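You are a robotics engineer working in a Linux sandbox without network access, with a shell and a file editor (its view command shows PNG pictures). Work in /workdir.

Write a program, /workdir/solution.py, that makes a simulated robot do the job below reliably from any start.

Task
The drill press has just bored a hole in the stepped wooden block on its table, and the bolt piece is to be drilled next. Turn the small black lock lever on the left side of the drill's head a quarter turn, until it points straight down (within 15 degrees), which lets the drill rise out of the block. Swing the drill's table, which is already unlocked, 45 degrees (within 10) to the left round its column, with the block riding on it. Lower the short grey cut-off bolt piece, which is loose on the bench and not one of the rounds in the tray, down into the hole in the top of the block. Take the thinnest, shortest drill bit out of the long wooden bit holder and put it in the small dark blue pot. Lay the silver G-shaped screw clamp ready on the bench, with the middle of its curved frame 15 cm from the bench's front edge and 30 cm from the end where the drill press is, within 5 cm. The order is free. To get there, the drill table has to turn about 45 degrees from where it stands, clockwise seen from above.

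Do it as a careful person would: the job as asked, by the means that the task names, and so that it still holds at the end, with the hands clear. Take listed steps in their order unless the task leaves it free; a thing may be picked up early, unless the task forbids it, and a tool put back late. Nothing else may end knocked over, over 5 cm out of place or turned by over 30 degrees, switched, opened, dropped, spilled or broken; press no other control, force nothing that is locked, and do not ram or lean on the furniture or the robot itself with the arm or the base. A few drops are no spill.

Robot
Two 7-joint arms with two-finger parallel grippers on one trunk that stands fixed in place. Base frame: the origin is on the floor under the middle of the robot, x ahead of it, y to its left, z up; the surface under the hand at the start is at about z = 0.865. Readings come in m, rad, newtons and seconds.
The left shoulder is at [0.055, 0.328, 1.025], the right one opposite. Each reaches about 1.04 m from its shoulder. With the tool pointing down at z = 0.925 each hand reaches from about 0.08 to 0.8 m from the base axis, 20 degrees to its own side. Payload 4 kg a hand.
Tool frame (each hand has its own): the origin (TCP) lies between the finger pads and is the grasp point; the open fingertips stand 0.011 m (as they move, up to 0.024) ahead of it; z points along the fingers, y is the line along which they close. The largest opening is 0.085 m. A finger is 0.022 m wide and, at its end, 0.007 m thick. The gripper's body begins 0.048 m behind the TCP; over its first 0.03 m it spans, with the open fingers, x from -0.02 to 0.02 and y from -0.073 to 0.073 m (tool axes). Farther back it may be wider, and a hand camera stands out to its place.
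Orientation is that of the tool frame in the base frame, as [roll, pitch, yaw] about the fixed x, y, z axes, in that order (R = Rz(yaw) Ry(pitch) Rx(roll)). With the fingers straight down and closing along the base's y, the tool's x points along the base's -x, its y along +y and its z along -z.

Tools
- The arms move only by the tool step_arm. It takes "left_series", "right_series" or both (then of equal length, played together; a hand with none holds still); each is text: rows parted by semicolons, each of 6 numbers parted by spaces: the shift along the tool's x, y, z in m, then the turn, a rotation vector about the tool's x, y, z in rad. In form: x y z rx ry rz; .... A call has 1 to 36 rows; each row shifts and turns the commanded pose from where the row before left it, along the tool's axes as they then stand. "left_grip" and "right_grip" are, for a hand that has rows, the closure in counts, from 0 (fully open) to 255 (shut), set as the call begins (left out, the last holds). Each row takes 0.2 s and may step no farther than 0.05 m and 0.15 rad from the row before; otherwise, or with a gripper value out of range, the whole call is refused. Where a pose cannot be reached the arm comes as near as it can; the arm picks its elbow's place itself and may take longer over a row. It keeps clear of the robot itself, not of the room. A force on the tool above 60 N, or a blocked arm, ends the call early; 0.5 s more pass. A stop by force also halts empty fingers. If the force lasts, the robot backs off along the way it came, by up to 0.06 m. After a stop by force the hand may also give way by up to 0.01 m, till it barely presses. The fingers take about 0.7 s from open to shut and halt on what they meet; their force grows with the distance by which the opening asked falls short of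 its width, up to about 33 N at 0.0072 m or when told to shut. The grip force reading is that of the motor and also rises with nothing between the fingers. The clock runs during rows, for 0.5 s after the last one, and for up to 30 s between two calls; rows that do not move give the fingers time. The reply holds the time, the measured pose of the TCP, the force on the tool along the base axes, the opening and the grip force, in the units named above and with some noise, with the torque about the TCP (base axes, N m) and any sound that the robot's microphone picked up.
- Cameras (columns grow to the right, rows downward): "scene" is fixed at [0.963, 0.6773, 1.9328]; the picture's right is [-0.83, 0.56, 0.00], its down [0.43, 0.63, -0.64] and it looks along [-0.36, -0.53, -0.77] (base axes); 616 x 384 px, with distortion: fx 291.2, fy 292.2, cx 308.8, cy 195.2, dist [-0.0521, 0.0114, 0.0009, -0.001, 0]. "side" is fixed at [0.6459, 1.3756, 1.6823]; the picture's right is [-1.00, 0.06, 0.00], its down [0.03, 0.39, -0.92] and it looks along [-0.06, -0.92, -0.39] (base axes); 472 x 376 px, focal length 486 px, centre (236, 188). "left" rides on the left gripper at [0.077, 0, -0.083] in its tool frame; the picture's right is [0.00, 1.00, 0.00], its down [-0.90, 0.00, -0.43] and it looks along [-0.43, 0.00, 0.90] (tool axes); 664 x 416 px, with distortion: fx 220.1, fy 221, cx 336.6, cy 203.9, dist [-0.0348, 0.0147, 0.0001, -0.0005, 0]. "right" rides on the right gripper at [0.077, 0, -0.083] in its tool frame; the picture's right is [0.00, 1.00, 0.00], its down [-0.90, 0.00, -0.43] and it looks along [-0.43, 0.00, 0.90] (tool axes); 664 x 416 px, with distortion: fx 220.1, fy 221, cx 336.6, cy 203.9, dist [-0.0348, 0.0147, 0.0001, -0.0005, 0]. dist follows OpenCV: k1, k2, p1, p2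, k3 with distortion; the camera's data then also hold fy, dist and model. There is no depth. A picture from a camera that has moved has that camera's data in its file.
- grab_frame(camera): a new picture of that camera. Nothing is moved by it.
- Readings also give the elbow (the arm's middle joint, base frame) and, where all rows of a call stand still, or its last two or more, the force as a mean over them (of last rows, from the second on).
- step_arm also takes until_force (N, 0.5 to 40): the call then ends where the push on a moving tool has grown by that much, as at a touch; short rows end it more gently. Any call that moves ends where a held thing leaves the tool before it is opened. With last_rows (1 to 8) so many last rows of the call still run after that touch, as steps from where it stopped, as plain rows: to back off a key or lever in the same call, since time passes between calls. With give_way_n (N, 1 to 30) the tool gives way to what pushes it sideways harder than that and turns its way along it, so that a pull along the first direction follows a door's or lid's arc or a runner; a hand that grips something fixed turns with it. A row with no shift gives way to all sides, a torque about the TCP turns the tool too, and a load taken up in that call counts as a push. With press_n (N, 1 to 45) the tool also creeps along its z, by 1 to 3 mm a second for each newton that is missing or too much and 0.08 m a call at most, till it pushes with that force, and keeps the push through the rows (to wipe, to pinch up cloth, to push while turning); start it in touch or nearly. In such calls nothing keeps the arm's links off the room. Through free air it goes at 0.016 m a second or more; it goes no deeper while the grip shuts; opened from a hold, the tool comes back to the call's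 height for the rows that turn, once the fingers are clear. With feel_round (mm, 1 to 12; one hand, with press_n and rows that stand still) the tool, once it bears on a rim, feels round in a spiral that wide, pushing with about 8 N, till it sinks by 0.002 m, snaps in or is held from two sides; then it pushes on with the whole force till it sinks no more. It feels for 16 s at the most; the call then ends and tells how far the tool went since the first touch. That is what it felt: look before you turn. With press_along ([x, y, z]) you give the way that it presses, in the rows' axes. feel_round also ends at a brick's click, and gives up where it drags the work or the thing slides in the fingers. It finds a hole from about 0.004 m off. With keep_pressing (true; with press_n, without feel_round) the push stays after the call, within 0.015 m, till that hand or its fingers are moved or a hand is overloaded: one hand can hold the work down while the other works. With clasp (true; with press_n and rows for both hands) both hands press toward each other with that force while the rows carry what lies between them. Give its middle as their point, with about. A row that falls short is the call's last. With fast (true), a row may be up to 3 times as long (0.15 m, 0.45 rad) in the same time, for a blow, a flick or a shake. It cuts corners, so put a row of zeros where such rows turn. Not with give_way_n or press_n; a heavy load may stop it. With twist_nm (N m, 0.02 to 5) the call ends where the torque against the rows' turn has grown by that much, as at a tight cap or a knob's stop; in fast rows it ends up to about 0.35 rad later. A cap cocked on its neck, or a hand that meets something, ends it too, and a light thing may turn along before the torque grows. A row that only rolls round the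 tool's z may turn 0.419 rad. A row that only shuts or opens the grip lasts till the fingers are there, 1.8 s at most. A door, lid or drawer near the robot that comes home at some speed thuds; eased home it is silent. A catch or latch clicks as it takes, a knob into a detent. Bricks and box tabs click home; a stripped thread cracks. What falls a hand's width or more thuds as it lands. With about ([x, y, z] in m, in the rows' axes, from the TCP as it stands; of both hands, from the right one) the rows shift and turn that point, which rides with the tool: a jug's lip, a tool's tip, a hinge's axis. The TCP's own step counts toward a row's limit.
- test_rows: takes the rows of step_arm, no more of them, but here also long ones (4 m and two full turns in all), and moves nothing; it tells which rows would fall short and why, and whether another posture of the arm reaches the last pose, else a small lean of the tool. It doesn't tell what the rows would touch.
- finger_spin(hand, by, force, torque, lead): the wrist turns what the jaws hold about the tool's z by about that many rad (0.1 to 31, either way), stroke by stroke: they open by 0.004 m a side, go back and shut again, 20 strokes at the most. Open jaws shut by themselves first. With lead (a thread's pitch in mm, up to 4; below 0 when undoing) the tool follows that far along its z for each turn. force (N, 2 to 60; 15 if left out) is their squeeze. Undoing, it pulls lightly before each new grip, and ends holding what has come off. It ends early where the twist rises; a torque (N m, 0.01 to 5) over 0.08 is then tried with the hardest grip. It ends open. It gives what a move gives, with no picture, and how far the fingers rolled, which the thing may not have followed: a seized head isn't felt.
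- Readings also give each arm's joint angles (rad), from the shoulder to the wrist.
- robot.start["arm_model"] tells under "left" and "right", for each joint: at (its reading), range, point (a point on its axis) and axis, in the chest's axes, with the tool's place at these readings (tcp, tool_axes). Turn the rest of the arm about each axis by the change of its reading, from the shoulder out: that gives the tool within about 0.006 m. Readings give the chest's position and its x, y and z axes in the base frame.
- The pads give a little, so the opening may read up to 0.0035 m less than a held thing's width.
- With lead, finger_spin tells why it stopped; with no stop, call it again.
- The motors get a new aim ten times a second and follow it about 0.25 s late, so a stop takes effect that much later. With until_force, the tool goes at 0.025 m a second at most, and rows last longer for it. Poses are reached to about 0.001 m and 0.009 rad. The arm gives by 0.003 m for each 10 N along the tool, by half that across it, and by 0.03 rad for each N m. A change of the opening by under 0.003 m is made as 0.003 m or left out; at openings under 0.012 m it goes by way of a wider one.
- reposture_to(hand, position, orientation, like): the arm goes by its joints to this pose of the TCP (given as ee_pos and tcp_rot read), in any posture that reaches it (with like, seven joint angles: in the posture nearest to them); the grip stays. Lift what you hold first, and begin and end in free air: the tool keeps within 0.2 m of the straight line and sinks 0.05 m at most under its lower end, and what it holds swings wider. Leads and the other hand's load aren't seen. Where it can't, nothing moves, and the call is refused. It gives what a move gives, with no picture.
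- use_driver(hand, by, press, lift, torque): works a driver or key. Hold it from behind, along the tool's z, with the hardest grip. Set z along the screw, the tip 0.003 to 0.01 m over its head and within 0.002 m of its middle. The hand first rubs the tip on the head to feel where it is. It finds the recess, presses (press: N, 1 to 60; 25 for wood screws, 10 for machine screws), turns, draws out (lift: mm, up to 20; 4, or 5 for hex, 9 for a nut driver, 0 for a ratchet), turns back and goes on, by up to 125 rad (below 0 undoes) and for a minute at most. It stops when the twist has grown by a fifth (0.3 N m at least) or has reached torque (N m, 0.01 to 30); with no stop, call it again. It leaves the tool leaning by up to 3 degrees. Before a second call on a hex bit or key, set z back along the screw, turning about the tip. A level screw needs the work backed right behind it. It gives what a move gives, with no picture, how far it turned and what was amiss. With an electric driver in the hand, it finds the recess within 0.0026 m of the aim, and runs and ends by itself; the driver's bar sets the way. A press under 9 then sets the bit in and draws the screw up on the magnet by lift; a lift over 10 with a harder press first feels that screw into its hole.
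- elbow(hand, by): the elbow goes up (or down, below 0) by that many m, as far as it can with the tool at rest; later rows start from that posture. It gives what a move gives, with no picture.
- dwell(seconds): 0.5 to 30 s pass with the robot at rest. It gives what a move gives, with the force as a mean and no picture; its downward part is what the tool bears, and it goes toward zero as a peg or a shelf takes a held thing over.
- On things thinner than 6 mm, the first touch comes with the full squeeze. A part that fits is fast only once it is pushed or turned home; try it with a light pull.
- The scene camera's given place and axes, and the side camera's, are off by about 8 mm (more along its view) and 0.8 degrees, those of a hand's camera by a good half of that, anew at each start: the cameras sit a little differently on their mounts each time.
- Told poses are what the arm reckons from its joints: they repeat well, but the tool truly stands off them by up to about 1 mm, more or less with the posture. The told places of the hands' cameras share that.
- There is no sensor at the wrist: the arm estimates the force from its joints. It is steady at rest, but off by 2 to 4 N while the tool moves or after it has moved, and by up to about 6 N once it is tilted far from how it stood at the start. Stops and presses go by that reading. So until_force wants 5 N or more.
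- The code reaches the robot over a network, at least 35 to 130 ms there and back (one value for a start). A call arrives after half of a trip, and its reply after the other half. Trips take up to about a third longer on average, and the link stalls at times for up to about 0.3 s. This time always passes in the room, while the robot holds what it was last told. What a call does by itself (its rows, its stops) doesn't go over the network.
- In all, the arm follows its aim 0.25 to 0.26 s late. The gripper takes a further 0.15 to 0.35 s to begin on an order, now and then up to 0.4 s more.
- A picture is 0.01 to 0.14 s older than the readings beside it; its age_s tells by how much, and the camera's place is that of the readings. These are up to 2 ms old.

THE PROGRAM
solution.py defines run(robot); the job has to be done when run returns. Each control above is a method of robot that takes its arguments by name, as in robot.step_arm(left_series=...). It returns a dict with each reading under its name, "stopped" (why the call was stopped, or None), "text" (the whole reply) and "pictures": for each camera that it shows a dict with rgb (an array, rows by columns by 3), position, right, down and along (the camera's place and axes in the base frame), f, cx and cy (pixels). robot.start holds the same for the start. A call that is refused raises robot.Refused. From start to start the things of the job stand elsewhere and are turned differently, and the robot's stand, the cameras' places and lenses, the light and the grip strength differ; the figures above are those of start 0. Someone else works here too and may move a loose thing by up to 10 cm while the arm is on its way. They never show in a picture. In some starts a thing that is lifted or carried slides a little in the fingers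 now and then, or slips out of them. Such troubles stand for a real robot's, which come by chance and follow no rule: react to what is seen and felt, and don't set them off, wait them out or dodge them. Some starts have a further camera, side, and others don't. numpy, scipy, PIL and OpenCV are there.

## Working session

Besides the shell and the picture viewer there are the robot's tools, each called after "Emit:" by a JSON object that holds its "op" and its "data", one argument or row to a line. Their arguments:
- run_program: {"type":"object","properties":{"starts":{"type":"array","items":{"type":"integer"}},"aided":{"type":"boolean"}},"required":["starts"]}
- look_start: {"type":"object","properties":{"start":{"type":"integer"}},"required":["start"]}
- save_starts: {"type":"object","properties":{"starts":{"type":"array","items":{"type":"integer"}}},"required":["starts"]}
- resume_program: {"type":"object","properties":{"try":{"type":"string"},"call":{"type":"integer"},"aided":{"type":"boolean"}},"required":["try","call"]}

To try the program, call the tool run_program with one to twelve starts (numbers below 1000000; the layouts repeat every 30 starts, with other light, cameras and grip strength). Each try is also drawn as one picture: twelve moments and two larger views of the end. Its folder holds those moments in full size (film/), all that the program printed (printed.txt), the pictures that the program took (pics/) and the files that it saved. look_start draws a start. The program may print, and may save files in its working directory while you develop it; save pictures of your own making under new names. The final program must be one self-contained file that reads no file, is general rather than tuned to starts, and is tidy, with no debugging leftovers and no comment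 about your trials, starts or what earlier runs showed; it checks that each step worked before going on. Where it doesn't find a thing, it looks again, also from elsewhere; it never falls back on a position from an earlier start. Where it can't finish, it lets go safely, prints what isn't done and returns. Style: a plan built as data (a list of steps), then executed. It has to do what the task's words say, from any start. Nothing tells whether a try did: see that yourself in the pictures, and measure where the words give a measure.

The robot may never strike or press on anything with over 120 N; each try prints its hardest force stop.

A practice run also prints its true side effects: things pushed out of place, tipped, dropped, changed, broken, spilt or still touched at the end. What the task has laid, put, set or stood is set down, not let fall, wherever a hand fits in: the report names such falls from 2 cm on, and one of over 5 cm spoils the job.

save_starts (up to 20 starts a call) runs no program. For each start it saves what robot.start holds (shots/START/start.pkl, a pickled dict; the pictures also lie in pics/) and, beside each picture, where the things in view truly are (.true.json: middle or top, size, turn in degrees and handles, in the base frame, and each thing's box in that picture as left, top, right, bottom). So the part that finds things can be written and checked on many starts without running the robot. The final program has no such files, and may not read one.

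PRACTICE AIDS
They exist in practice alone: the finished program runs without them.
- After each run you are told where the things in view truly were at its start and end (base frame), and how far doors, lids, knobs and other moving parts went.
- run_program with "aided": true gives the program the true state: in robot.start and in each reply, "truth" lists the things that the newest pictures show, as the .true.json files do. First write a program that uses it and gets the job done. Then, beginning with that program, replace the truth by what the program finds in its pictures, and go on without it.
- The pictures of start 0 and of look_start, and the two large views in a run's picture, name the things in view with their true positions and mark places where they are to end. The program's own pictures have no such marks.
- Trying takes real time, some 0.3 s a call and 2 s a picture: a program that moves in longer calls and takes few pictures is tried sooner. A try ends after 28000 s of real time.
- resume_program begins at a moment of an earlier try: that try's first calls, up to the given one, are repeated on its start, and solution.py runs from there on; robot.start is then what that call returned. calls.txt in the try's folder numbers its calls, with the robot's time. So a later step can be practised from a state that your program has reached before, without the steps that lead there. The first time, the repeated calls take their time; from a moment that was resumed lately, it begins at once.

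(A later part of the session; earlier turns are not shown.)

```bash
cd /workdir && ls && wc -l p*.py dev.py && cat p0_head.py p1_arm.py
```

```text
__pycache__
dev.py
dv.py
kin.py
mont.py
old
p0_head.py
p1_arm.py
p2_cell.py
p3_cam.py
p4_fit.py
p5_things.py
p6_job.py
pics
runs
shots
solution.py
start0
t1.py
t10.py
t11.py
t12.py
t13.py
t2.py
t3.py
t4.py
t5.py
t6.py
t7.py
t8.py
t9.py
tr.py
v
zoom.py
  181 p0_head.py
  403 p1_arm.py
   69 p2_cell.py
  186 p3_cam.py
  128 p4_fit.py
  111 p5_things.py
  485 p6_job.py
  105 dev.py
 1668 total
"""Bench job at a drill press, done with two arms and their hand cameras.

Lengths are in metres and angles in degrees, except joint angles and rotation vectors.
"""
from dataclasses import dataclass, replace
from functools import cached_property
from itertools import product

import cv2
import numpy as np
from scipy import ndimage
from scipy.optimize import least_squares
from scipy.sparse.csgraph import dijkstra
from scipy.spatial.transform import Rotation

UP = np.array([0.0, 0.0, 1.0])
HANDS = ("left", "right")
BENCH_HEIGHT = 0.865


class Trouble(Exception):
    """A step did not go as it should."""


# ---------------------------------------------------------------- geometry

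def norm(v):
    return np.linalg.norm(v, axis=-1)


def unit(v):
    v = np.asarray(v, float)
    return v / norm(v)[..., None]


def heading(angle):
    """Level unit vector at this angle from the base's x axis."""
    a = np.radians(angle)
    return np.stack([np.cos(a), np.sin(a), np.zeros_like(a)], -1)


def bearing(v):
    return np.degrees(np.arctan2(v[..., 1], v[..., 0]))


def wrap(angle):
    return (angle + 180.0) % 360.0 - 180.0


def turn(vector):
    return Rotation.from_rotvec(vector).as_matrix()


def turn_between(first, second):
    """Rotation vector, in the axes of the first frame, that leads to the second."""
    return Rotation.from_matrix(np.swapaxes(first, -1, -2) @ second).as_rotvec()


def about_up(angle):
    return turn(np.radians(angle) * UP)


def at_height(point, z):
    return np.array([point[0], point[1], z])


def aim(azimuth, pitch, roll=0.0):
    """Tool axes with the fingers along azimuth, pitch below level, the camera on top."""
    p = np.radians(pitch)
    z = heading(azimuth) * np.cos(p) - UP * np.sin(p)
    x = heading(azimuth) * np.sin(p) + UP * np.cos(p)
    return np.stack([x, np.cross(z, x), z], 1) @ about_up(roll)


def corners(*spans):
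    """All points that take one value from each span."""
    return np.array(list(product(*spans)), float)


def lattice(low, high, spacing, z):
    """Points on the level z, as an array with x along its rows' index and y along its columns'."""
    x, y = np.meshgrid(np.arange(low[0], high[0], spacing), np.arange(low[1], high[1], spacing), indexing="ij")
    return np.stack([x, y, np.full_like(x, z)], -1)


def rectangle(low, high, z, spacing=0.004):
    """Points that fill a level rectangle evenly."""
    spans = [np.linspace(a, b, int(abs(b - a) / spacing) + 2) for a, b in zip(low, high)]
    return corners(*spans, (z,))


def circle(radius, z, count=16):
    return radius * heading(np.arange(count) * 360 / count) + z * UP


def stroke(path, z, spacing=0.004):
    """Points along a level line through the (x, y) corners of a path."""
    path = np.c_[path, np.full(len(path), z)]
    return np.vstack([np.linspace(a, b, int(norm(b - a) / spacing) + 1, endpoint=False) for a, b in zip(path, path[1:])])


@dataclass
class Frame:
    """A thing's origin, its turn about the vertical, and the lean of its z axis toward its x."""
    origin: np.ndarray
    yaw: float = 0.0
    lean: float = 0.0

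    @cached_property
    def axes(self):
        return about_up(self.yaw) @ turn([0, np.radians(self.lean), 0])

    def to_base(self, local):
        return self.origin + np.asarray(local, float) @ self.axes.T

    def to_local(self, point):
        return (np.asarray(point, float) - self.origin) @ self.axes

    def moved(self, local=(0, 0, 0), yaw=0.0, lean=0.0):
        return Frame(self.to_base(local), self.yaw + yaw, self.lean + lean)


@dataclass
class Solid:
    """A box between two corners given in a frame; its edges along that frame's z may be rounded."""
    frame: Frame
    low: tuple
    high: tuple
    rounding: float = 0.0

    def distance(self, points):
        low, high = np.array(self.low), np.array(self.high)
        d = np.abs(self.frame.to_local(points) - (low + high) / 2) - (high - low) / 2
        x, y = d[..., 0] + self.rounding, d[..., 1] + self.rounding
        side = np.hypot(np.maximum(x, 0), np.maximum(y, 0)) + np.minimum(np.maximum(x, y), 0)
        side, z = side - self.rounding, d[..., 2]
        return np.hypot(np.maximum(side, 0), np.maximum(z, 0)) + np.minimum(np.maximum(side, z), 0)

    def outline(self, eye):
        """Points on the edges that face the eye, and the edges' directions there."""
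        low, high, eye = np.array(self.low), np.array(self.high), self.frame.to_local(eye)
        spacing = np.clip(np.sort(high - low)[2] / 24, 0.0015, 0.008)
        (x0, y0), (x1, y1) = low[:2] + self.rounding, high[:2] - self.rounding
        hubs = np.array([[x1, y1, 0], [x0, y1, 0], [x0, y0, 0], [x1, y0, 0]])
        rim, angles = [], []
        for k, hub in enumerate(hubs):
            arc = 90 * k + np.linspace(0, 90, 7 if self.rounding else 2)
            side = np.linspace(hub, hubs[(k + 1) % 4], int(norm(hub - hubs[(k + 1) % 4]) / spacing) + 2)[1:-1]
            rim += [hub] * len(arc) + list(side)
            angles += list(arc) + [90 * k + 90] * len(side)
        normals = heading(np.array(angles))
        rim = np.array(rim) + self.rounding * normals
        facing = ((eye - rim) * normals).sum(1) > 0
        upright = facing != np.roll(facing, -1)
        if not self.rounding:
            upright |= facing & (np.diff(angles, append=360) > 0)
        share = np.clip(norm(rim - np.roll(rim, 1, 0)) / spacing, 0, 1)
        thinned = np.diff(np.floor(np.cumsum(share)), prepend=0) > 0
        points, directions = [], []
        for z, open_to_eye in ((low[2], eye[2] < low[2]), (high[2], eye[2] > high[2])):
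            shown = thinned & (facing | open_to_eye)
            points.append(rim[shown] + z * UP)
            directions.append(np.cross(UP, normals[shown]))
        for z in np.arange(low[2] + spacing / 2, high[2], spacing):
            points.append((rim + np.roll(rim, -1, 0))[upright] / 2 + z * UP)
            directions.append(np.tile(UP, (upright.sum(), 1)))
        return self.frame.to_base(np.vstack(points)), np.vstack(directions) @ self.frame.axes.T


def rod(frame, radius, start, end):
    """A cylinder along a frame's z axis."""
    return Solid(frame, (-radius, -radius, start), (radius, radius, end), radius)


def backed(pose, distance):
    """A tool's pose drawn back along its fingers."""
    return pose[0] - distance * pose[1][:, 2], pose[1]


def raised(pose, height):
    return pose[0] + height * UP, pose[1]


# ---------------------------------------------------------------- arms

FULL_OPENING = 0.085
CAMERA_PLACE = np.array([0.077, 0.0, -0.083])
CAMERA_TILT = 25.5
HAND_BALLS = np.array([  # x, y, z in tool axes, radius
    [0, 0, -0.080, 0.034], [0, 0, -0.112, 0.041], [0, 0, -0.150, 0.044], [0, 0, -0.195, 0.048],
    [0, 0, -0.250, 0.060], [0.086, 0.006, -0.098, 0.022], [0.086, -0.006, -0.098, 0.022],
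    [0.062, 0.026, -0.152, 0.028], [0.062, -0.026, -0.152, 0.028],
    [-0.036, 0.010, -0.097, 0.021], [-0.036, -0.010, -0.097, 0.021],
    [-0.036, 0.010, -0.117, 0.021], [-0.036, -0.010, -0.117, 0.021]])
FINGER_BALLS, LINK_BALLS = 6, 10
DETOURS = ((0, 0, 0), (0.08, 0, 0), (0.18, 0, 0), (0, 0.12, 0), (0.08, 0.24, 0), (0, 0, 0.1))  # up, home, back


def fingertip_reach(opening):
    """How far the fingertips stand ahead of the TCP."""
    return 0.024 - 0.013 * (opening / FULL_OPENING) ** 2


def hand_balls(opening):
    """Balls that cover the hand, those of the fingers first."""
    half, tip = opening / 2, fingertip_reach(opening)
    finger = np.array([[0, half + 0.003, tip - 0.010, 0.011], [0, half + 0.005, tip - 0.028, 0.012],
                       [0, half + 0.016, tip - 0.050, 0.019], [0, 0.044 + 0.25 * half, -0.064, 0.022]])
    both = np.stack([finger, finger * [1, -1, 1, 1]], 1).reshape(-1, 4)
    return np.vstack([both, HAND_BALLS])


class Chain:
    """Kinematics of one arm, for many postures at a time."""

    def __init__(self, start, hand):
        model = start["arm_model"][hand]
        origin, axes = np.array(start["chest position"]), np.array(start["chest axes"])
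        self.at = np.array(model["at"])
        self.low, self.high = np.array(model["range"]).T
        self.points = origin + np.array(model["point"] + [model["tcp"]]) @ axes
        self.axes = unit(np.array(model["axis"]) @ axes)
        self.tool = Rotation.from_matrix((np.array(model["tool_axes"]) @ axes).T).as_matrix()
        self.cross = np.array([np.cross(axis, -np.eye(3)) for axis in self.axes])

    def forward(self, q):
        """Points on the joints' axes and the TCP, the joints' axes, and the tool's axes."""
        change = np.atleast_2d(q) - self.at
        rotation = np.tile(np.eye(3), (len(change), 1, 1))
        points, axes = [np.tile(self.points[0], (len(change), 1))], []
        for i, cross in enumerate(self.cross):
            angle = change[:, i, None, None]
            axes.append(rotation @ self.axes[i])
            rotation = rotation @ (np.eye(3) + np.sin(angle) * cross + (1 - np.cos(angle)) * (cross @ cross))
            points.append(points[-1] + rotation @ (self.points[i + 1] - self.points[i]))
        return np.stack(points, 1), np.stack(axes, 1), rotation @ self.tool

    def solve(self, place, axes, q, rounds):
        """Least-norm inverse kinematics from the postures q; also gives what is left to go."""
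        for done in range(rounds + 1):
            points, joint_axes, tool = self.forward(q)
            swing = Rotation.from_matrix(axes @ np.swapaxes(tool, 1, 2)).as_rotvec()
            error = np.hstack([place - points[:, 7], 0.3 * swing])
            if done == rounds:
                return q, norm(error)
            rates = np.concatenate([np.cross(joint_axes, points[:, 7:] - points[:, :7]), 0.3 * joint_axes], 2)
            damping = (2e-5 + 0.1 * norm(error) ** 2)[:, None, None] * np.eye(6)
            step = rates @ np.linalg.solve(np.swapaxes(rates, 1, 2) @ rates + damping, error[..., None])
            q = np.clip(q + step[..., 0], self.low + 0.04, self.high - 0.04)

    def follow(self, q, place, axes, steps):
        """Postures along straight tool paths from q to these poses, and whether they get there."""
        points, _, tool = self.forward(q)
        swing = turn_between(tool, axes)
        path, reached = [], np.ones(len(q), bool)
        for part in np.linspace(0, 1, steps + 1)[1:]:
            q, left = self.solve(points[:, 7] + part * (place - points[:, 7]), tool @ turn(part * swing), q, 4)
            reached &= left < 0.001
            path.append(q)
        return np.stack(path, 1), reached

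    def balls(self, q, opening):
        """Centres and radii of balls that cover the hand and the moving links."""
        points, axes, tool = self.forward(q)
        hand = hand_balls(opening)
        shoulder, elbow, wrist = points[:, 1], points[:, 3], points[:, 5]
        links = [(wrist + side * 0.025 * axes[:, 5], 0.058) for side in (-1, 1)]
        links += [(wrist + part * (elbow - wrist), 0.065) for part in (0.25, 0.5, 0.75)]
        links += [(elbow + side * 0.025 * axes[:, 3], 0.07) for side in (-1, 1)]
        links += [(elbow + part * (shoulder - elbow), 0.07) for part in (0.2, 0.4, 0.6)]
        centres = points[:, 7:] + hand[:, :3] @ np.swapaxes(tool, 1, 2)
        return (np.concatenate([centres, np.stack([c for c, _ in links], 1)], 1),
                np.r_[hand[:, 3], [r for _, r in links]])


@dataclass
class Way:
    """One way to do a move: a first pose, further poses joined by straight lines, and a cost."""
    poses: list
    cost: float = 0.0
    note: object = None


@dataclass(eq=False)
class Hold:
    """How a thing sits in the fingers. Its foot and the balls that cover it are given in the tool's axes.

    The thing stands as it should when the hand has this pitch. Each of the grasps that give
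    this hold is the foot's place, the hand's azimuth and its tilt, in the thing's own frame.
    """
    name: str
    width: float
    foot: np.ndarray
    pitch: float
    balls: np.ndarray
    grasps: list
    cost: float = 0.0

    def pose(self, point, azimuth, tilt=0.0):
        """The tool's pose that has the thing's foot at this point."""
        axes = aim(azimuth, self.pitch + tilt)
        return point - axes @ self.foot, axes


@dataclass
class Limits:
    """The fingers' opening along a way, what they hold, what they and their load may touch, and the least gap."""
    opening: float = None
    touch: tuple = ()
    hold: Hold = None
    margin: float = 0.004
    alone: bool = False


class Arm:
    """One arm: plans postures that keep clear of the room's solids, and carries them out."""

    def __init__(self, cell, hand):
        self.cell, self.hand = cell, hand
        self.chain = Chain(cell.robot.start, hand)
        self.side = 1.0 if hand == "left" else -1.0
        self.shoulder = self.chain.points[1]
        self.hold = None
        self.random = np.random.default_rng(0)
        self.mount = Mount()

    def read(self, name):
        return np.array(self.cell.reading[f"{self.hand}_{name}"], float)

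    q = property(lambda self: self.read("joint angles"))
    place = property(lambda self: self.read("ee_pos"))
    axes = property(lambda self: Rotation.from_euler("xyz", self.read("tcp_rot")).as_matrix())
    opening = property(lambda self: float(self.read("grip_width")))
    other = property(lambda self: self.cell.arms[HANDS[self.hand == "left"]])
    foot = property(lambda self: self.place + self.axes @ self.hold.foot)
    has_slipped = property(lambda self: self.hold is not None and self.opening < self.hold.width / 2)

    def clearance(self, q, limits=Limits()):
        """Least gap between the arm in these postures and the room or the other arm."""
        shape, q = q.shape[:-1], q.reshape(-1, 7)
        hold = limits.hold or self.hold
        load = hold.balls if hold else np.zeros((0, 4))
        centres, radii = self.chain.balls(q, self.opening if limits.opening is None else limits.opening)
        points, _, tool = self.chain.forward(q)
        centres = np.concatenate([points[:, 7:] + load[:, :3] @ np.swapaxes(tool, 1, 2), centres], 1)
        radii = np.r_[load[:, 3], radii]
        parts = {name: slice(len(load) + FINGER_BALLS, None) for name in limits.touch}
        parts.update({"tools": slice(-LINK_BALLS, None), self.hand: slice(2 - LINK_BALLS)})
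        gap = np.full(len(q), 0.1)
        for name, solids in self.cell.room.items():
            part = parts.get(name, slice(None))
            for solid in solids:
                gap = np.minimum(gap, (solid.distance(centres[:, part]) - radii[part]).min(1))
        for centre, radius in () if limits.alone else self.other.body():
            gap = np.minimum(gap, (norm(centres - centre) - radii).min(1) - radius - 0.02)
        return gap.reshape(shape)

    def body(self):
        centres, radii = self.chain.balls(self.q, self.opening)
        return list(zip(centres[0], radii))

    def strain(self, path):
        """Cost of paths for nearing the joints' ends, a straight wrist or a twisted arm."""
        room = np.minimum(path - self.chain.low, self.chain.high - path)
        room[..., 3] = np.minimum(3 * (path[..., 3] - self.chain.low[3]), 2 * (self.chain.high[3] - path[..., 3]))
        cost = 4 * np.maximum(0.4 - room, 0).sum(-1) + np.maximum(0.25 - np.abs(path[..., 5]), 0)
        cost += 0.08 * (path[..., [0, 2, 4, 6]] ** 2).sum(-1)
        return cost.max(1) + 0.3 * np.abs(np.diff(path, axis=1, prepend=path[:, :1])).max((1, 2))

    def seeds(self, places):
        """Random elbow-up postures that face these places."""
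        q = np.array([0, 0.5, 0, 1.6, 0, 0.4, 0]) + self.random.normal(size=(len(places), 7)) * [
            0.4, 0.3, 0.7, 0.2, 0.9, 0.8, 1.0]
        q[:, 0] += np.radians(bearing(places - self.shoulder)) * self.chain.axes[0, 2]
        return np.clip(q, self.chain.low + 0.1, self.chain.high - 0.1)

    def trace(self, q, courses):
        """Postures along straight lines from each of q through its own list of poses, and whether they get there."""
        path, good = np.broadcast_to(q, (len(courses), 7))[:, None], np.ones(len(courses), bool)
        for poses in zip(*courses):
            places, axes = map(np.array, zip(*poses))
            points, _, tool = self.chain.forward(path[:, -1])
            swings = norm(turn_between(tool, axes))
            length = max(norm(places - points[:, 7]).max() / 0.025, swings.max() / 0.12)
            leg, reached = self.chain.follow(path[:, -1], places, axes, int(min(length, 22)) + 1)
            path, good = np.concatenate([path, leg], 1), good & reached & (swings < 2.7)
        return path, good

    def price(self, q, ways, limits):
        """What it costs to go each way from its own first posture; infinite where it can't be done."""
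        path, good = self.trace(q, [way.poses[1:] for way in ways])
        gap = np.full(len(ways), -1.0)
        if good.any():
            gap[good] = self.clearance(path[good], limits).min(1)
        cost = self.strain(path) + 60 * np.maximum(0.025 - gap, 0) + [way.cost for way in ways]
        return np.where(gap > limits.margin, cost, np.inf)

    def rank(self, ways, limits):
        """The best ways that this arm can go, in whatever posture, as triples of cost, way and first posture."""
        if not ways:
            return []
        tries = int(np.clip(500 // len(ways), 5, 40))
        places, axes = (np.repeat(part, tries, 0) for part in zip(*(way.poses[0] for way in ways)))
        q = self.seeds(places)
        q[::tries] = self.q
        q, left = self.chain.solve(places, axes, q, 25)
        which, q = np.flatnonzero(left < 0.001) // tries, q[left < 0.001]
        if not len(q):
            return []
        cost = self.price(q, [ways[k] for k in which], limits) + 0.25 * np.abs(q - self.q).max(1)
        best = {}
        for i in np.argsort(cost)[:np.isfinite(cost).sum()]:
            best.setdefault(which[i], (float(cost[i]), ways[which[i]], q[i]))
        return list(best.values())[:6]

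    def detours(self, pose):
        """The pose itself, then poses above it, nearer to the shoulder and back along the fingers."""
        place, axes = pose
        home = unit(at_height(self.shoulder - place, 0))
        return [(place + up * UP + back * home - out * axes[:, 2], axes) for up, back, out in DETOURS]

    def keeps_clear(self, path, margin):
        """Whether paths keep this gap, or near their ends as much of it as they can; also gives their gaps."""
        gap = self.clearance(path)
        tcp = self.chain.forward(path.reshape(-1, 7))[0][:, 7].reshape(len(path), -1, 3)
        ramps = [gap[:, [end]] + 0.2 * norm(tcp - tcp[:, [end]]) - 0.003 for end in (0, -1)]
        return (gap >= np.minimum(margin, np.minimum(*ramps))).all(1), gap

    def trip(self, ways, limits, detours):
        """The cheapest clear course of straight lines from here into one of the ways: its cost, poses and way."""
        trips = [([leave, enter, way.poses[0]], way) for way in ways for leave, enter in
                 product(self.detours((self.place, self.axes))[:detours], self.detours(way.poses[0])[:detours])]
        lead, good = self.trace(self.q, [course for course, _ in trips])
        trips, lead = [trip for trip, reached in zip(trips, good) if reached], lead[good]
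        if not trips:
            return np.inf, None, None
        clear, gap = self.keeps_clear(lead, 0.012)
        length = [norm(np.diff([self.place] + [place for place, _ in course], axis=0)).sum() for course, _ in trips]
        cost = self.price(lead[:, -1], [way for _, way in trips], limits) + 0.3 * self.strain(lead)
        cost += np.array(length) + 40 * np.maximum(np.minimum(gap[:, [0, -1]].min(1), 0.04) - gap.min(1), 0)
        cost[~clear] = np.inf
        return cost.min(), *trips[cost.argmin()]

    def swing_is_clear(self, first, second):
        """Whether the joints can run straight from one posture to another."""
        parts = np.linspace(0, 1, int(np.abs(second - first).max() / 0.05) + 3)[:, None]
        path = first + parts * (second - first)
        tcp = self.chain.forward(path)[0][:, 7]
        return (norm(tcp - tcp[0] - parts * (tcp[-1] - tcp[0])).max() < 0.16
                and tcp[:, 2].min() > min(tcp[0, 2], tcp[-1, 2]) - 0.035 and self.keeps_clear(path[None], 0.07)[0][0])

    def route(self, goal):
        """Postures that lead from here to the goal by clear swings of the joints, or none."""
        here = self.q
        if self.swing_is_clear(here, goal):
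            return [goal]
        parts = self.random.uniform(size=(1200, 1))
        spread = self.random.normal(size=(1200, 7)) * self.random.uniform(0.1, 0.7, (1200, 1))
        stops = np.clip(here + parts * (goal - here) + spread, self.chain.low + 0.2, self.chain.high - 0.2)
        nodes = np.vstack([here, goal, stops[self.clearance(stops) > 0.085][:100]])
        lengths = norm(nodes[:, None] - nodes) + 0.8
        checked = set()
        for _ in range(400):
            before = dijkstra(lengths, indices=1, return_predecessors=True)[1]
            if before[0] < 0:
                break
            chain = [0]
            while chain[-1] != 1:
                chain.append(before[chain[-1]])
            for a, b in zip(chain, chain[1:]):
                if (a, b) not in checked and not self.swing_is_clear(nodes[a], nodes[b]):
                    lengths[a, b] = lengths[b, a] = 0
                    break
                checked.add((a, b))
            else:
                return list(nodes[chain[1:]])
        return []

    def swing(self, posture):
        """Go to a posture by the joints; False if the robot refuses."""
        points, _, tool = self.chain.forward(posture)
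        try:
            reply = self.cell.call("reposture_to", hand=self.hand, position=points[0, 7].tolist(), like=posture.tolist(),
                                   orientation=Rotation.from_matrix(tool[0]).as_euler("xyz").tolist())
        except self.cell.robot.Refused:
            return False
        if reply["stopped"]:
            raise Trouble(f"the {self.hand} arm was stopped: {reply['stopped']}")
        return True

    def reposture(self, ways, limits):
        """Draw back into free air, and there swing the joints to a posture that suits one of the ways."""
        exits = self.detours((self.place, self.axes))
        path, good = self.trace(self.q, [[pose] for pose in exits])
        clear, gap = self.keeps_clear(path, 0.012)
        self.glide(exits[np.where(good & clear, gap[:, -1], -1).argmax()])
        entries = [Way([pose, *way.poses], way.cost) for way in ways for pose in self.detours(way.poses[0])[1:]]
        postures = [(cost - 30 * self.clearance(q[None])[0], q) for cost, _, q in self.rank(entries, limits)]
        for _, posture in sorted(postures, key=lambda pair: pair[0])[:3]:
            stops = self.route(posture)
            if stops and all(self.swing(stop) for stop in stops):
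                return

    def reach(self, ways, limits):
        """Go to the first pose of the best of these ways that can be got to, and give that way."""
        for leeway in (6.0 if self.hold else 2.5, 6.0, 30.0):
            ranked = self.rank(ways, limits)
            if not ranked:
                continue
            best = [way for _, way, _ in ranked]
            for detours, extra in ((1, 1.2), (len(DETOURS), leeway)):
                cost, course, way = self.trip(best, limits, detours)
                if cost < ranked[0][0] + extra:
                    for pose in course:
                        if pose is course[-1] or norm(pose[0] - self.place) > 0.004:
                            self.glide(pose)
                    return way
            self.reposture(best, limits)
        raise Trouble(f"the {self.hand} arm finds no clear way")

    def step(self, rows, opening=None, **options):
        options[f"{self.hand}_series"] = ";".join(" ".join(f"{v:.5f}" for v in row) for row in rows)
        if opening is not None:
            options[f"{self.hand}_grip"] = int(round(255 * np.clip(1 - opening / FULL_OPENING, 0, 1)))
        return self.cell.call("step_arm", **options)

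    def glide(self, *poses, pace=0.035, contact=False, **options):
        """Move the tool in straight lines through the poses, by at most pace in a row; True if nothing stopped it.

        Unless contact is expected, falling short of the last pose is trouble.
        """
        place, axes, rows = self.place, self.axes, []
        for goal, goal_axes in poses:
            swing = turn_between(axes, goal_axes)
            count = int(max(norm(goal - place) / pace, norm(swing) / min(0.13, 5 * pace))) + 1
            rows += [np.r_[(goal - place) @ axes @ turn(swing * k / count), swing] / count for k in range(count)]
            place, axes = goal, goal_axes
        for first in range(0, len(rows), 36):
            stopped = self.step(rows[first:first + 36], **options)["stopped"]
            if stopped:
                break
        if not contact and (norm(self.place - place) > 0.012 or norm(turn_between(self.axes, axes)) > 0.08):
            raise Trouble(f"the {self.hand} hand fell short of a pose ({stopped or 'out of reach'})")
        return not stopped

    def shift(self, by, **options):
        return self.glide((self.place + by, self.axes), contact=True, **options)

    def feel(self, pose, force, pace=0.004):
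        """Move slowly to a pose, or till something is touched; gives how far the tool still is from it."""
        self.glide(pose, pace=pace, contact=True, until_force=force)
        return norm(self.place - pose[0])

    def grip(self, opening):
        """Set the fingers' opening, and give the opening that they come to."""
        if abs(self.opening - opening) > 0.002 or not opening:
            self.step([np.zeros(6)], opening)
        return self.opening

    def look(self):
        """A new picture from this hand's camera."""
        self.cell.call("dwell", seconds=0.5)
        picture = self.cell.call("grab_frame", camera=self.hand)["pictures"][self.hand]
        shot = Shot(picture, self.mount, (self.place, self.axes), self.opening, self.other.body())
        self.mount.add(shot)
        return shot

    def observe(self, ways):
        self.reach(ways, VIEWING)
        return self.look()


VIEWING = Limits(margin=0.015)


def vantages(target, distance, azimuth, pitch, leeway=1.0):
    """Ways to get a hand's camera to see the target from about this distance, along about this direction."""
    ways = []
    for scale, aside, steeper in product((1, 0.85, 1.2, 1.45), (0, -15, 15, -35, 35, -60, 60), (0, -12, 12, 25)):
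        sight = azimuth + leeway * aside, pitch + leeway * steeper
        axes = aim(sight[0], sight[1] - CAMERA_TILT + 6)
        camera = target - scale * distance * aim(*sight)[:, 2]
        ways.append(Way([(camera - axes @ CAMERA_PLACE, axes)], 4 * abs(scale - 1) + abs(aside) / 30 + abs(steeper) / 14))
    return ways
```

```bash
cd /workdir && cat p2_cell.py dev.py solution.py
```

```text
class Cell:
    """The robot, its newest readings, and the solids that its arms keep clear of."""

    def __init__(self, robot):
        self.robot = robot
        self.reading = robot.start
        self.arms = {hand: Arm(self, hand) for hand in HANDS}
        self.parked = set()
        self.room = {hand: [rod(Frame(at_height(arm.chain.points[0], 0)), 0.06, 0, arm.shoulder[2] + 0.06)]
                     for hand, arm in self.arms.items()}
        trunk = Frame(np.zeros(3))
        self.room["mast"] = [rod(trunk.moved((-0.02, 0, 0)), 0.045, 0, 1.8),
                             Solid(trunk, (-0.13, -0.13, 1.56), (0.16, 0.13, 1.85))]

    def call(self, control, **arguments):
        reply = getattr(self.robot, control)(**arguments)
        if "t" in reply:
            self.reading = reply
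        for arm in self.arms.values():
            if arm.has_slipped:
                raise Trouble(f"the {arm.hold.name} slipped out of the fingers")
        return reply

    def park(self, arm):
        """Get an arm out to its own side, clear of the bench and of the other arm's work."""
        if arm not in self.parked:
            arm.reach([Way([(arm.shoulder + out * heading(arm.side * swing) + 0.15 * UP, aim(arm.side * azimuth, pitch))])
                       for out, swing, azimuth, pitch in product((0.45, 0.55), (45, 55), (-10, 20, 50), (45, 70))],
                      Limits(margin=0.03))
            self.parked.add(arm)

    def use(self, arm):
        """Make room for an arm to work."""
        self.park(arm.other)
        self.parked.discard(arm)
        return arm

    def cheapest(self, plans):
        """The arm and the key of the plan that suit each other best, or None. A plan lists pairs of ways and limits."""
        best, least = None, np.inf
        for (key, plan), arm in product(plans.items(), sorted(self.arms.values(), key=lambda arm: arm in self.parked)):
            cost = 0.6 * (arm in self.parked)
            for ways, limits in plan:
                ranked = arm.rank(ways, replace(limits, alone=True)) if cost + min(way.cost for way in ways) < least else []
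                cost += ranked[0][0] if ranked else np.inf
            if cost < least:
                best, least = (arm, key), cost
        return best

    def choose(self, *plan):
        """Make room for the arm that suits a plan best, and give it."""
        best = self.cheapest({None: plan})
        if not best:
            raise Trouble("neither arm finds a clear way")
        return self.use(best[0])

    def observe(self, *views):
        """A picture from each view that can be got to, by one hand if it can do them all."""
        best = self.cheapest({None: [(ways, VIEWING) for ways in views]})
        shots = []
        for ways in views:
            looker = best or self.cheapest({None: [(ways, VIEWING)]})
            if looker:
                arm = self.use(looker[0])
                arm.grip(FULL_OPENING)
                shots.append(arm.observe(ways))
        return shots
import json,pickle,sys,time
import numpy as np
from dv import *
np.set_printoptions(precision=4,suppress=True,linewidth=200)
def view(cam,target):
    d=np.array(target,float)-cam; R=aim(bearing(d),np.degrees(np.arctan2(-d[2],np.hypot(*d[:2])))-25.5); return np.array(cam)-R@CAMERA_PLACE,R
def rough_room(c,dx=0,dy=0):
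    B=Frame(np.array([dx,dy,0.]))
    c.room.update(bench=Solid(B,(0.2,-0.38,0),(1.1,1.5,0.865)),wall=Solid(B,(1.1,-2,0),(1.5,2,3)),
      base=Solid(B,(0.55,-0.39,0.8),(0.86,-0.21,0.9)),table=Solid(B,(0.56,-0.39,0.96),(0.82,-0.21,0.99)),
      column=post(B.to_base((0.781,-0.3,0.8)),0.04,0.6),head=Solid(B,(0.575,-0.39,1.26),(1.0,-0.255,1.36)),cover=Solid(B,(0.585,-0.39,1.35),(1.02,-0.22,1.43)),
      quill=post(B.to_base((0.652,-0.311,1.03)),0.028,0.3))
def log(a,tag=''):
    r=a.cell.reading; print(tag,a.hand,'t',r['t'],r['stopped'],a.place,'F',a.force,'w',a.opening,a.read('finger_force'),'q',a.q.round(2),{k:v for k,v in r.items() if not k.startswith(('left_','right_','chest')) and 'allow a turn' not in k and k not in('t','stopped','text','pictures','truth','arm_model')},flush=True)
def go(a,pose,*more,**kw):
    w=a.reach([Way([pose,*more])],**kw); log(a,'go d=%s'%w.direct); return w
def pic(a):
    p=a.cell.robot.grab_frame(camera=a.hand)['pictures'][a.hand]
    with open('shots.pkl','ab') as f: pickle.dump((a.hand,p,a.place,a.axes,a.opening),f)
    return p

def patch(robot):
    if 'arm_model' not in robot.start: robot.start['arm_model']=pickle.load(open('/workdir/shots/0/start.pkl','rb'))['arm_model']
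def true(c,cams=('side',)):
    out={}
    for k in cams:
        r=c.robot.grab_frame(camera=k)
        for t in r['truth']: out[t['name']]=t
    return out

_call=Cell.call
def call(self,control,**a):
    r=_call(self,control,**a)
    if 'truth' in r: self.truth={t['name']:t for t in r['truth']}
    return r
Cell.call=call
import os,traceback
def wrapf(owner,name,fmt):
    f=getattr(owner,name) if not isinstance(owner,dict) else owner[name]
    def g(*a,**k):
        t=time.process_time(); r=f(*a,**k)
        try:
            m=fmt(r,*a,**k)
            if m: LOG('  '+name,m,'cpu%.1f'%(time.process_time()-t))
        except Exception as e: LOG('logerr',name,repr(e))
        return r
    if isinstance(owner,dict): owner[name]=g
    else: setattr(owner,name,g)
def LOG(*a):
    with open('log.txt','a') as f: print('[%d %.0fs]'%(CN[0],CN[1]),*a,file=f)
CN=[0,0]
_call2=Cell.call
def call2(self,control,**a):
    CN[0]+=1; r=_call2(self,control,**a); CN[1]=self.reading['t']
    if control in('step_arm','reposture_to'):
        h='left' if 'left_series' in a or a.get('hand')=='left' else 'right'; arm=self.arms[h]
        ex={k:v for k,v in r.items() if not k.startswith(('left_','right_','chest')) and 'allow a turn' not in k and k not in('t','stopped','text','pictures','truth','arm_model','stops so far')}
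        LOG(control[:4],h[0],arm.place.round(4),'F',arm.force.round(1),'w %.4f f%.0f'%(arm.opening,arm.read('finger_force')),{k:v for k,v in a.items() if k not in('left_series','right_series','hand','position','like','orientation','press_along')} or '',r['stopped'] or '',ex or '')
    return r
Cell.call=call2
NAMES=dict(bolt='cut-off bolt piece',pot='dip pot',clamp='rusty screw clamp',bit='3 mm drill bit',block='holding block bore',holder='3 mm drill bit',head='quill lock lever',table='drill table',drill='drill table')
def vs(job,name,f):
    t=(getattr(job.cell,'truth',None) or {}).get(NAMES[name])
    if not t: return ''
    if name in('head',): return 'true pivot %s now %s'%(t['pivot'],t['now'])
    if name in('table','drill'): return 'err %s now %s'%(((f.origin-t['pivot'])[:2]*1000).round(1),t['now'])
    p=np.array(t.get('centre',t.get('top'))); return 'err %s true %s yaw %s tilt %s'%(((f.origin-p)[:2]*1000).round(1),p,t.get('yaw'),t.get('tilt'))
wrapf(Job,'note',lambda r,j,n,f:'%s %s %.1f %.0f %s'%(n,f.origin,f.yaw,f.lean,vs(j,n,f)))
wrapf(Job,'sightings',lambda r,j,n,sh,m,re:'%s n=%d '%(n,len(sh))+' '.join('%.2f@%s'%(a,b.origin[:2].round(3)) for a,b in r[:3]))
wrapf(Arm,'rank',lambda r,a,w,**k:'%s %d ways %s'%(a.hand[0],len(w),'cost %.2f direct %s az %.0f p %.0f'%(r[0].cost,r[0].direct,bearing(-np.cross(UP,r[0].poses[-1][1][:,1])),np.degrees(np.arctan2(-r[0].poses[-1][1][2,2],r[0].poses[-1][1][2,0]))) if r else 'NONE'))
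wrapf(Job,'see_head',lambda r,j:'lever %s collar %.3f'%(j.lever_angle,j.collar))
import dv
wrapf(dv.__dict__,'fit',lambda r,sh,f,sp,solids=(),pattern=(),screens=():'%.2f d=%s %.1f'%(r[0],((r[1].origin-f.origin)*1000).round(1),r[1].yaw-f.yaw) if sys._getframe(2).f_code.co_name!='candidates' else None)
_shot0=Arm.look
def look(self):
    s=_shot0(self); c=self.cell; fr=sys._getframe(1)
    tag=[]
    while fr and fr.f_code.co_name!='run': tag.append(fr.f_code.co_name); fr=fr.f_back
    tag='/'.join(t for t in tag[::-1] if t not in('g','observe','<listcomp>','execute','attempt'))
    pic=dict(rgb=s.rgb.astype(np.uint8),position=s.told_place,right=s.told_axes[:,0],down=s.told_axes[:,1],along=s.told_axes[:,2],f=s.focal[0],fy=s.focal[1],cx=s.centre[0],cy=s.centre[1],dist=s.lens)
    with open('shots.pkl','ab') as f: pickle.dump((self.hand,pic,self.place,self.axes,self.opening,s.blockers,getattr(c,'truth',None),'%d %s'%(CN[0],tag),self.mount.error.copy()),f)
    LOG('look',tag); return s
Arm.look=look

WATCH={'cut-off bolt piece':'bolt','dip pot':'pot','rusty screw clamp':'clamp','3 mm drill bit':'bit','holding block bore':'block'}
LAST={}; TRACK=[False]; HELD={}
def watch(c,r):
    for t in r.get('truth',()):
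        n=WATCH.get(t['name'])
        if not n: continue
        p=np.array(t.get('centre',t.get('top'))); held=None
        for a in c.arms.values():
            if a.read('finger_force')>8 and norm(a.place-p)<(0.09 if n=='clamp' else 0.05) and n not in('block','pot'): held=a
        if held: LOG('  HELD',n,(((p-held.place)@held.axes)*1000).round(0),'tilt',t.get('tilt'),'yaw',t.get('yaw'),'w %.4f'%held.opening)
        elif n in LAST and norm(p-LAST[n])>0.006: LOG('  MOVED',n,LAST[n],'->',p,'tilt',t.get('tilt'),'yaw',t.get('yaw'))
        LAST[n]=p
_call3=Cell.call
def call3(self,control,**a):
    r=_call3(self,control,**a); watch(self,r)
    if TRACK[0] and control in('step_arm','reposture_to'):
        h='left' if 'left_series' in a or a.get('hand')=='left' else 'right'; arm=self.arms[h]
        if arm.read('finger_force')>8 and (arm.opening>0.001 or len(arm.load)):
            CN[0]+=1; watch(self,self.robot.grab_frame(camera=h))
    return r
Cell.call=call3
import sys,os; sys.path.insert(0,'/workdir')
from dev import *
def run(robot):
    TRACK[0]=True
    j=Job(robot)
    def clear():
        if not j.bolt_is_clear(): j.clear_bolt()
    for f in (j.find_bench,j.survey,j.turn_lever,j.lever_is_down,j.measure_table,clear,j.swing_table,j.table_is_swung,j.insert_bolt,j.move_bit,j.move_clamp,j.clamp_is_laid,j.clear_hands):
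        LOG('=====',f.__name__)
        try:
            r=f()
            if r is not None and not r: print(f.__name__,r)
        except Trouble as e: print(f.__name__,'TROUBLE',e); LOG('TROUBLE',e)
        except Exception: print(traceback.format_exc()[-300:])
```

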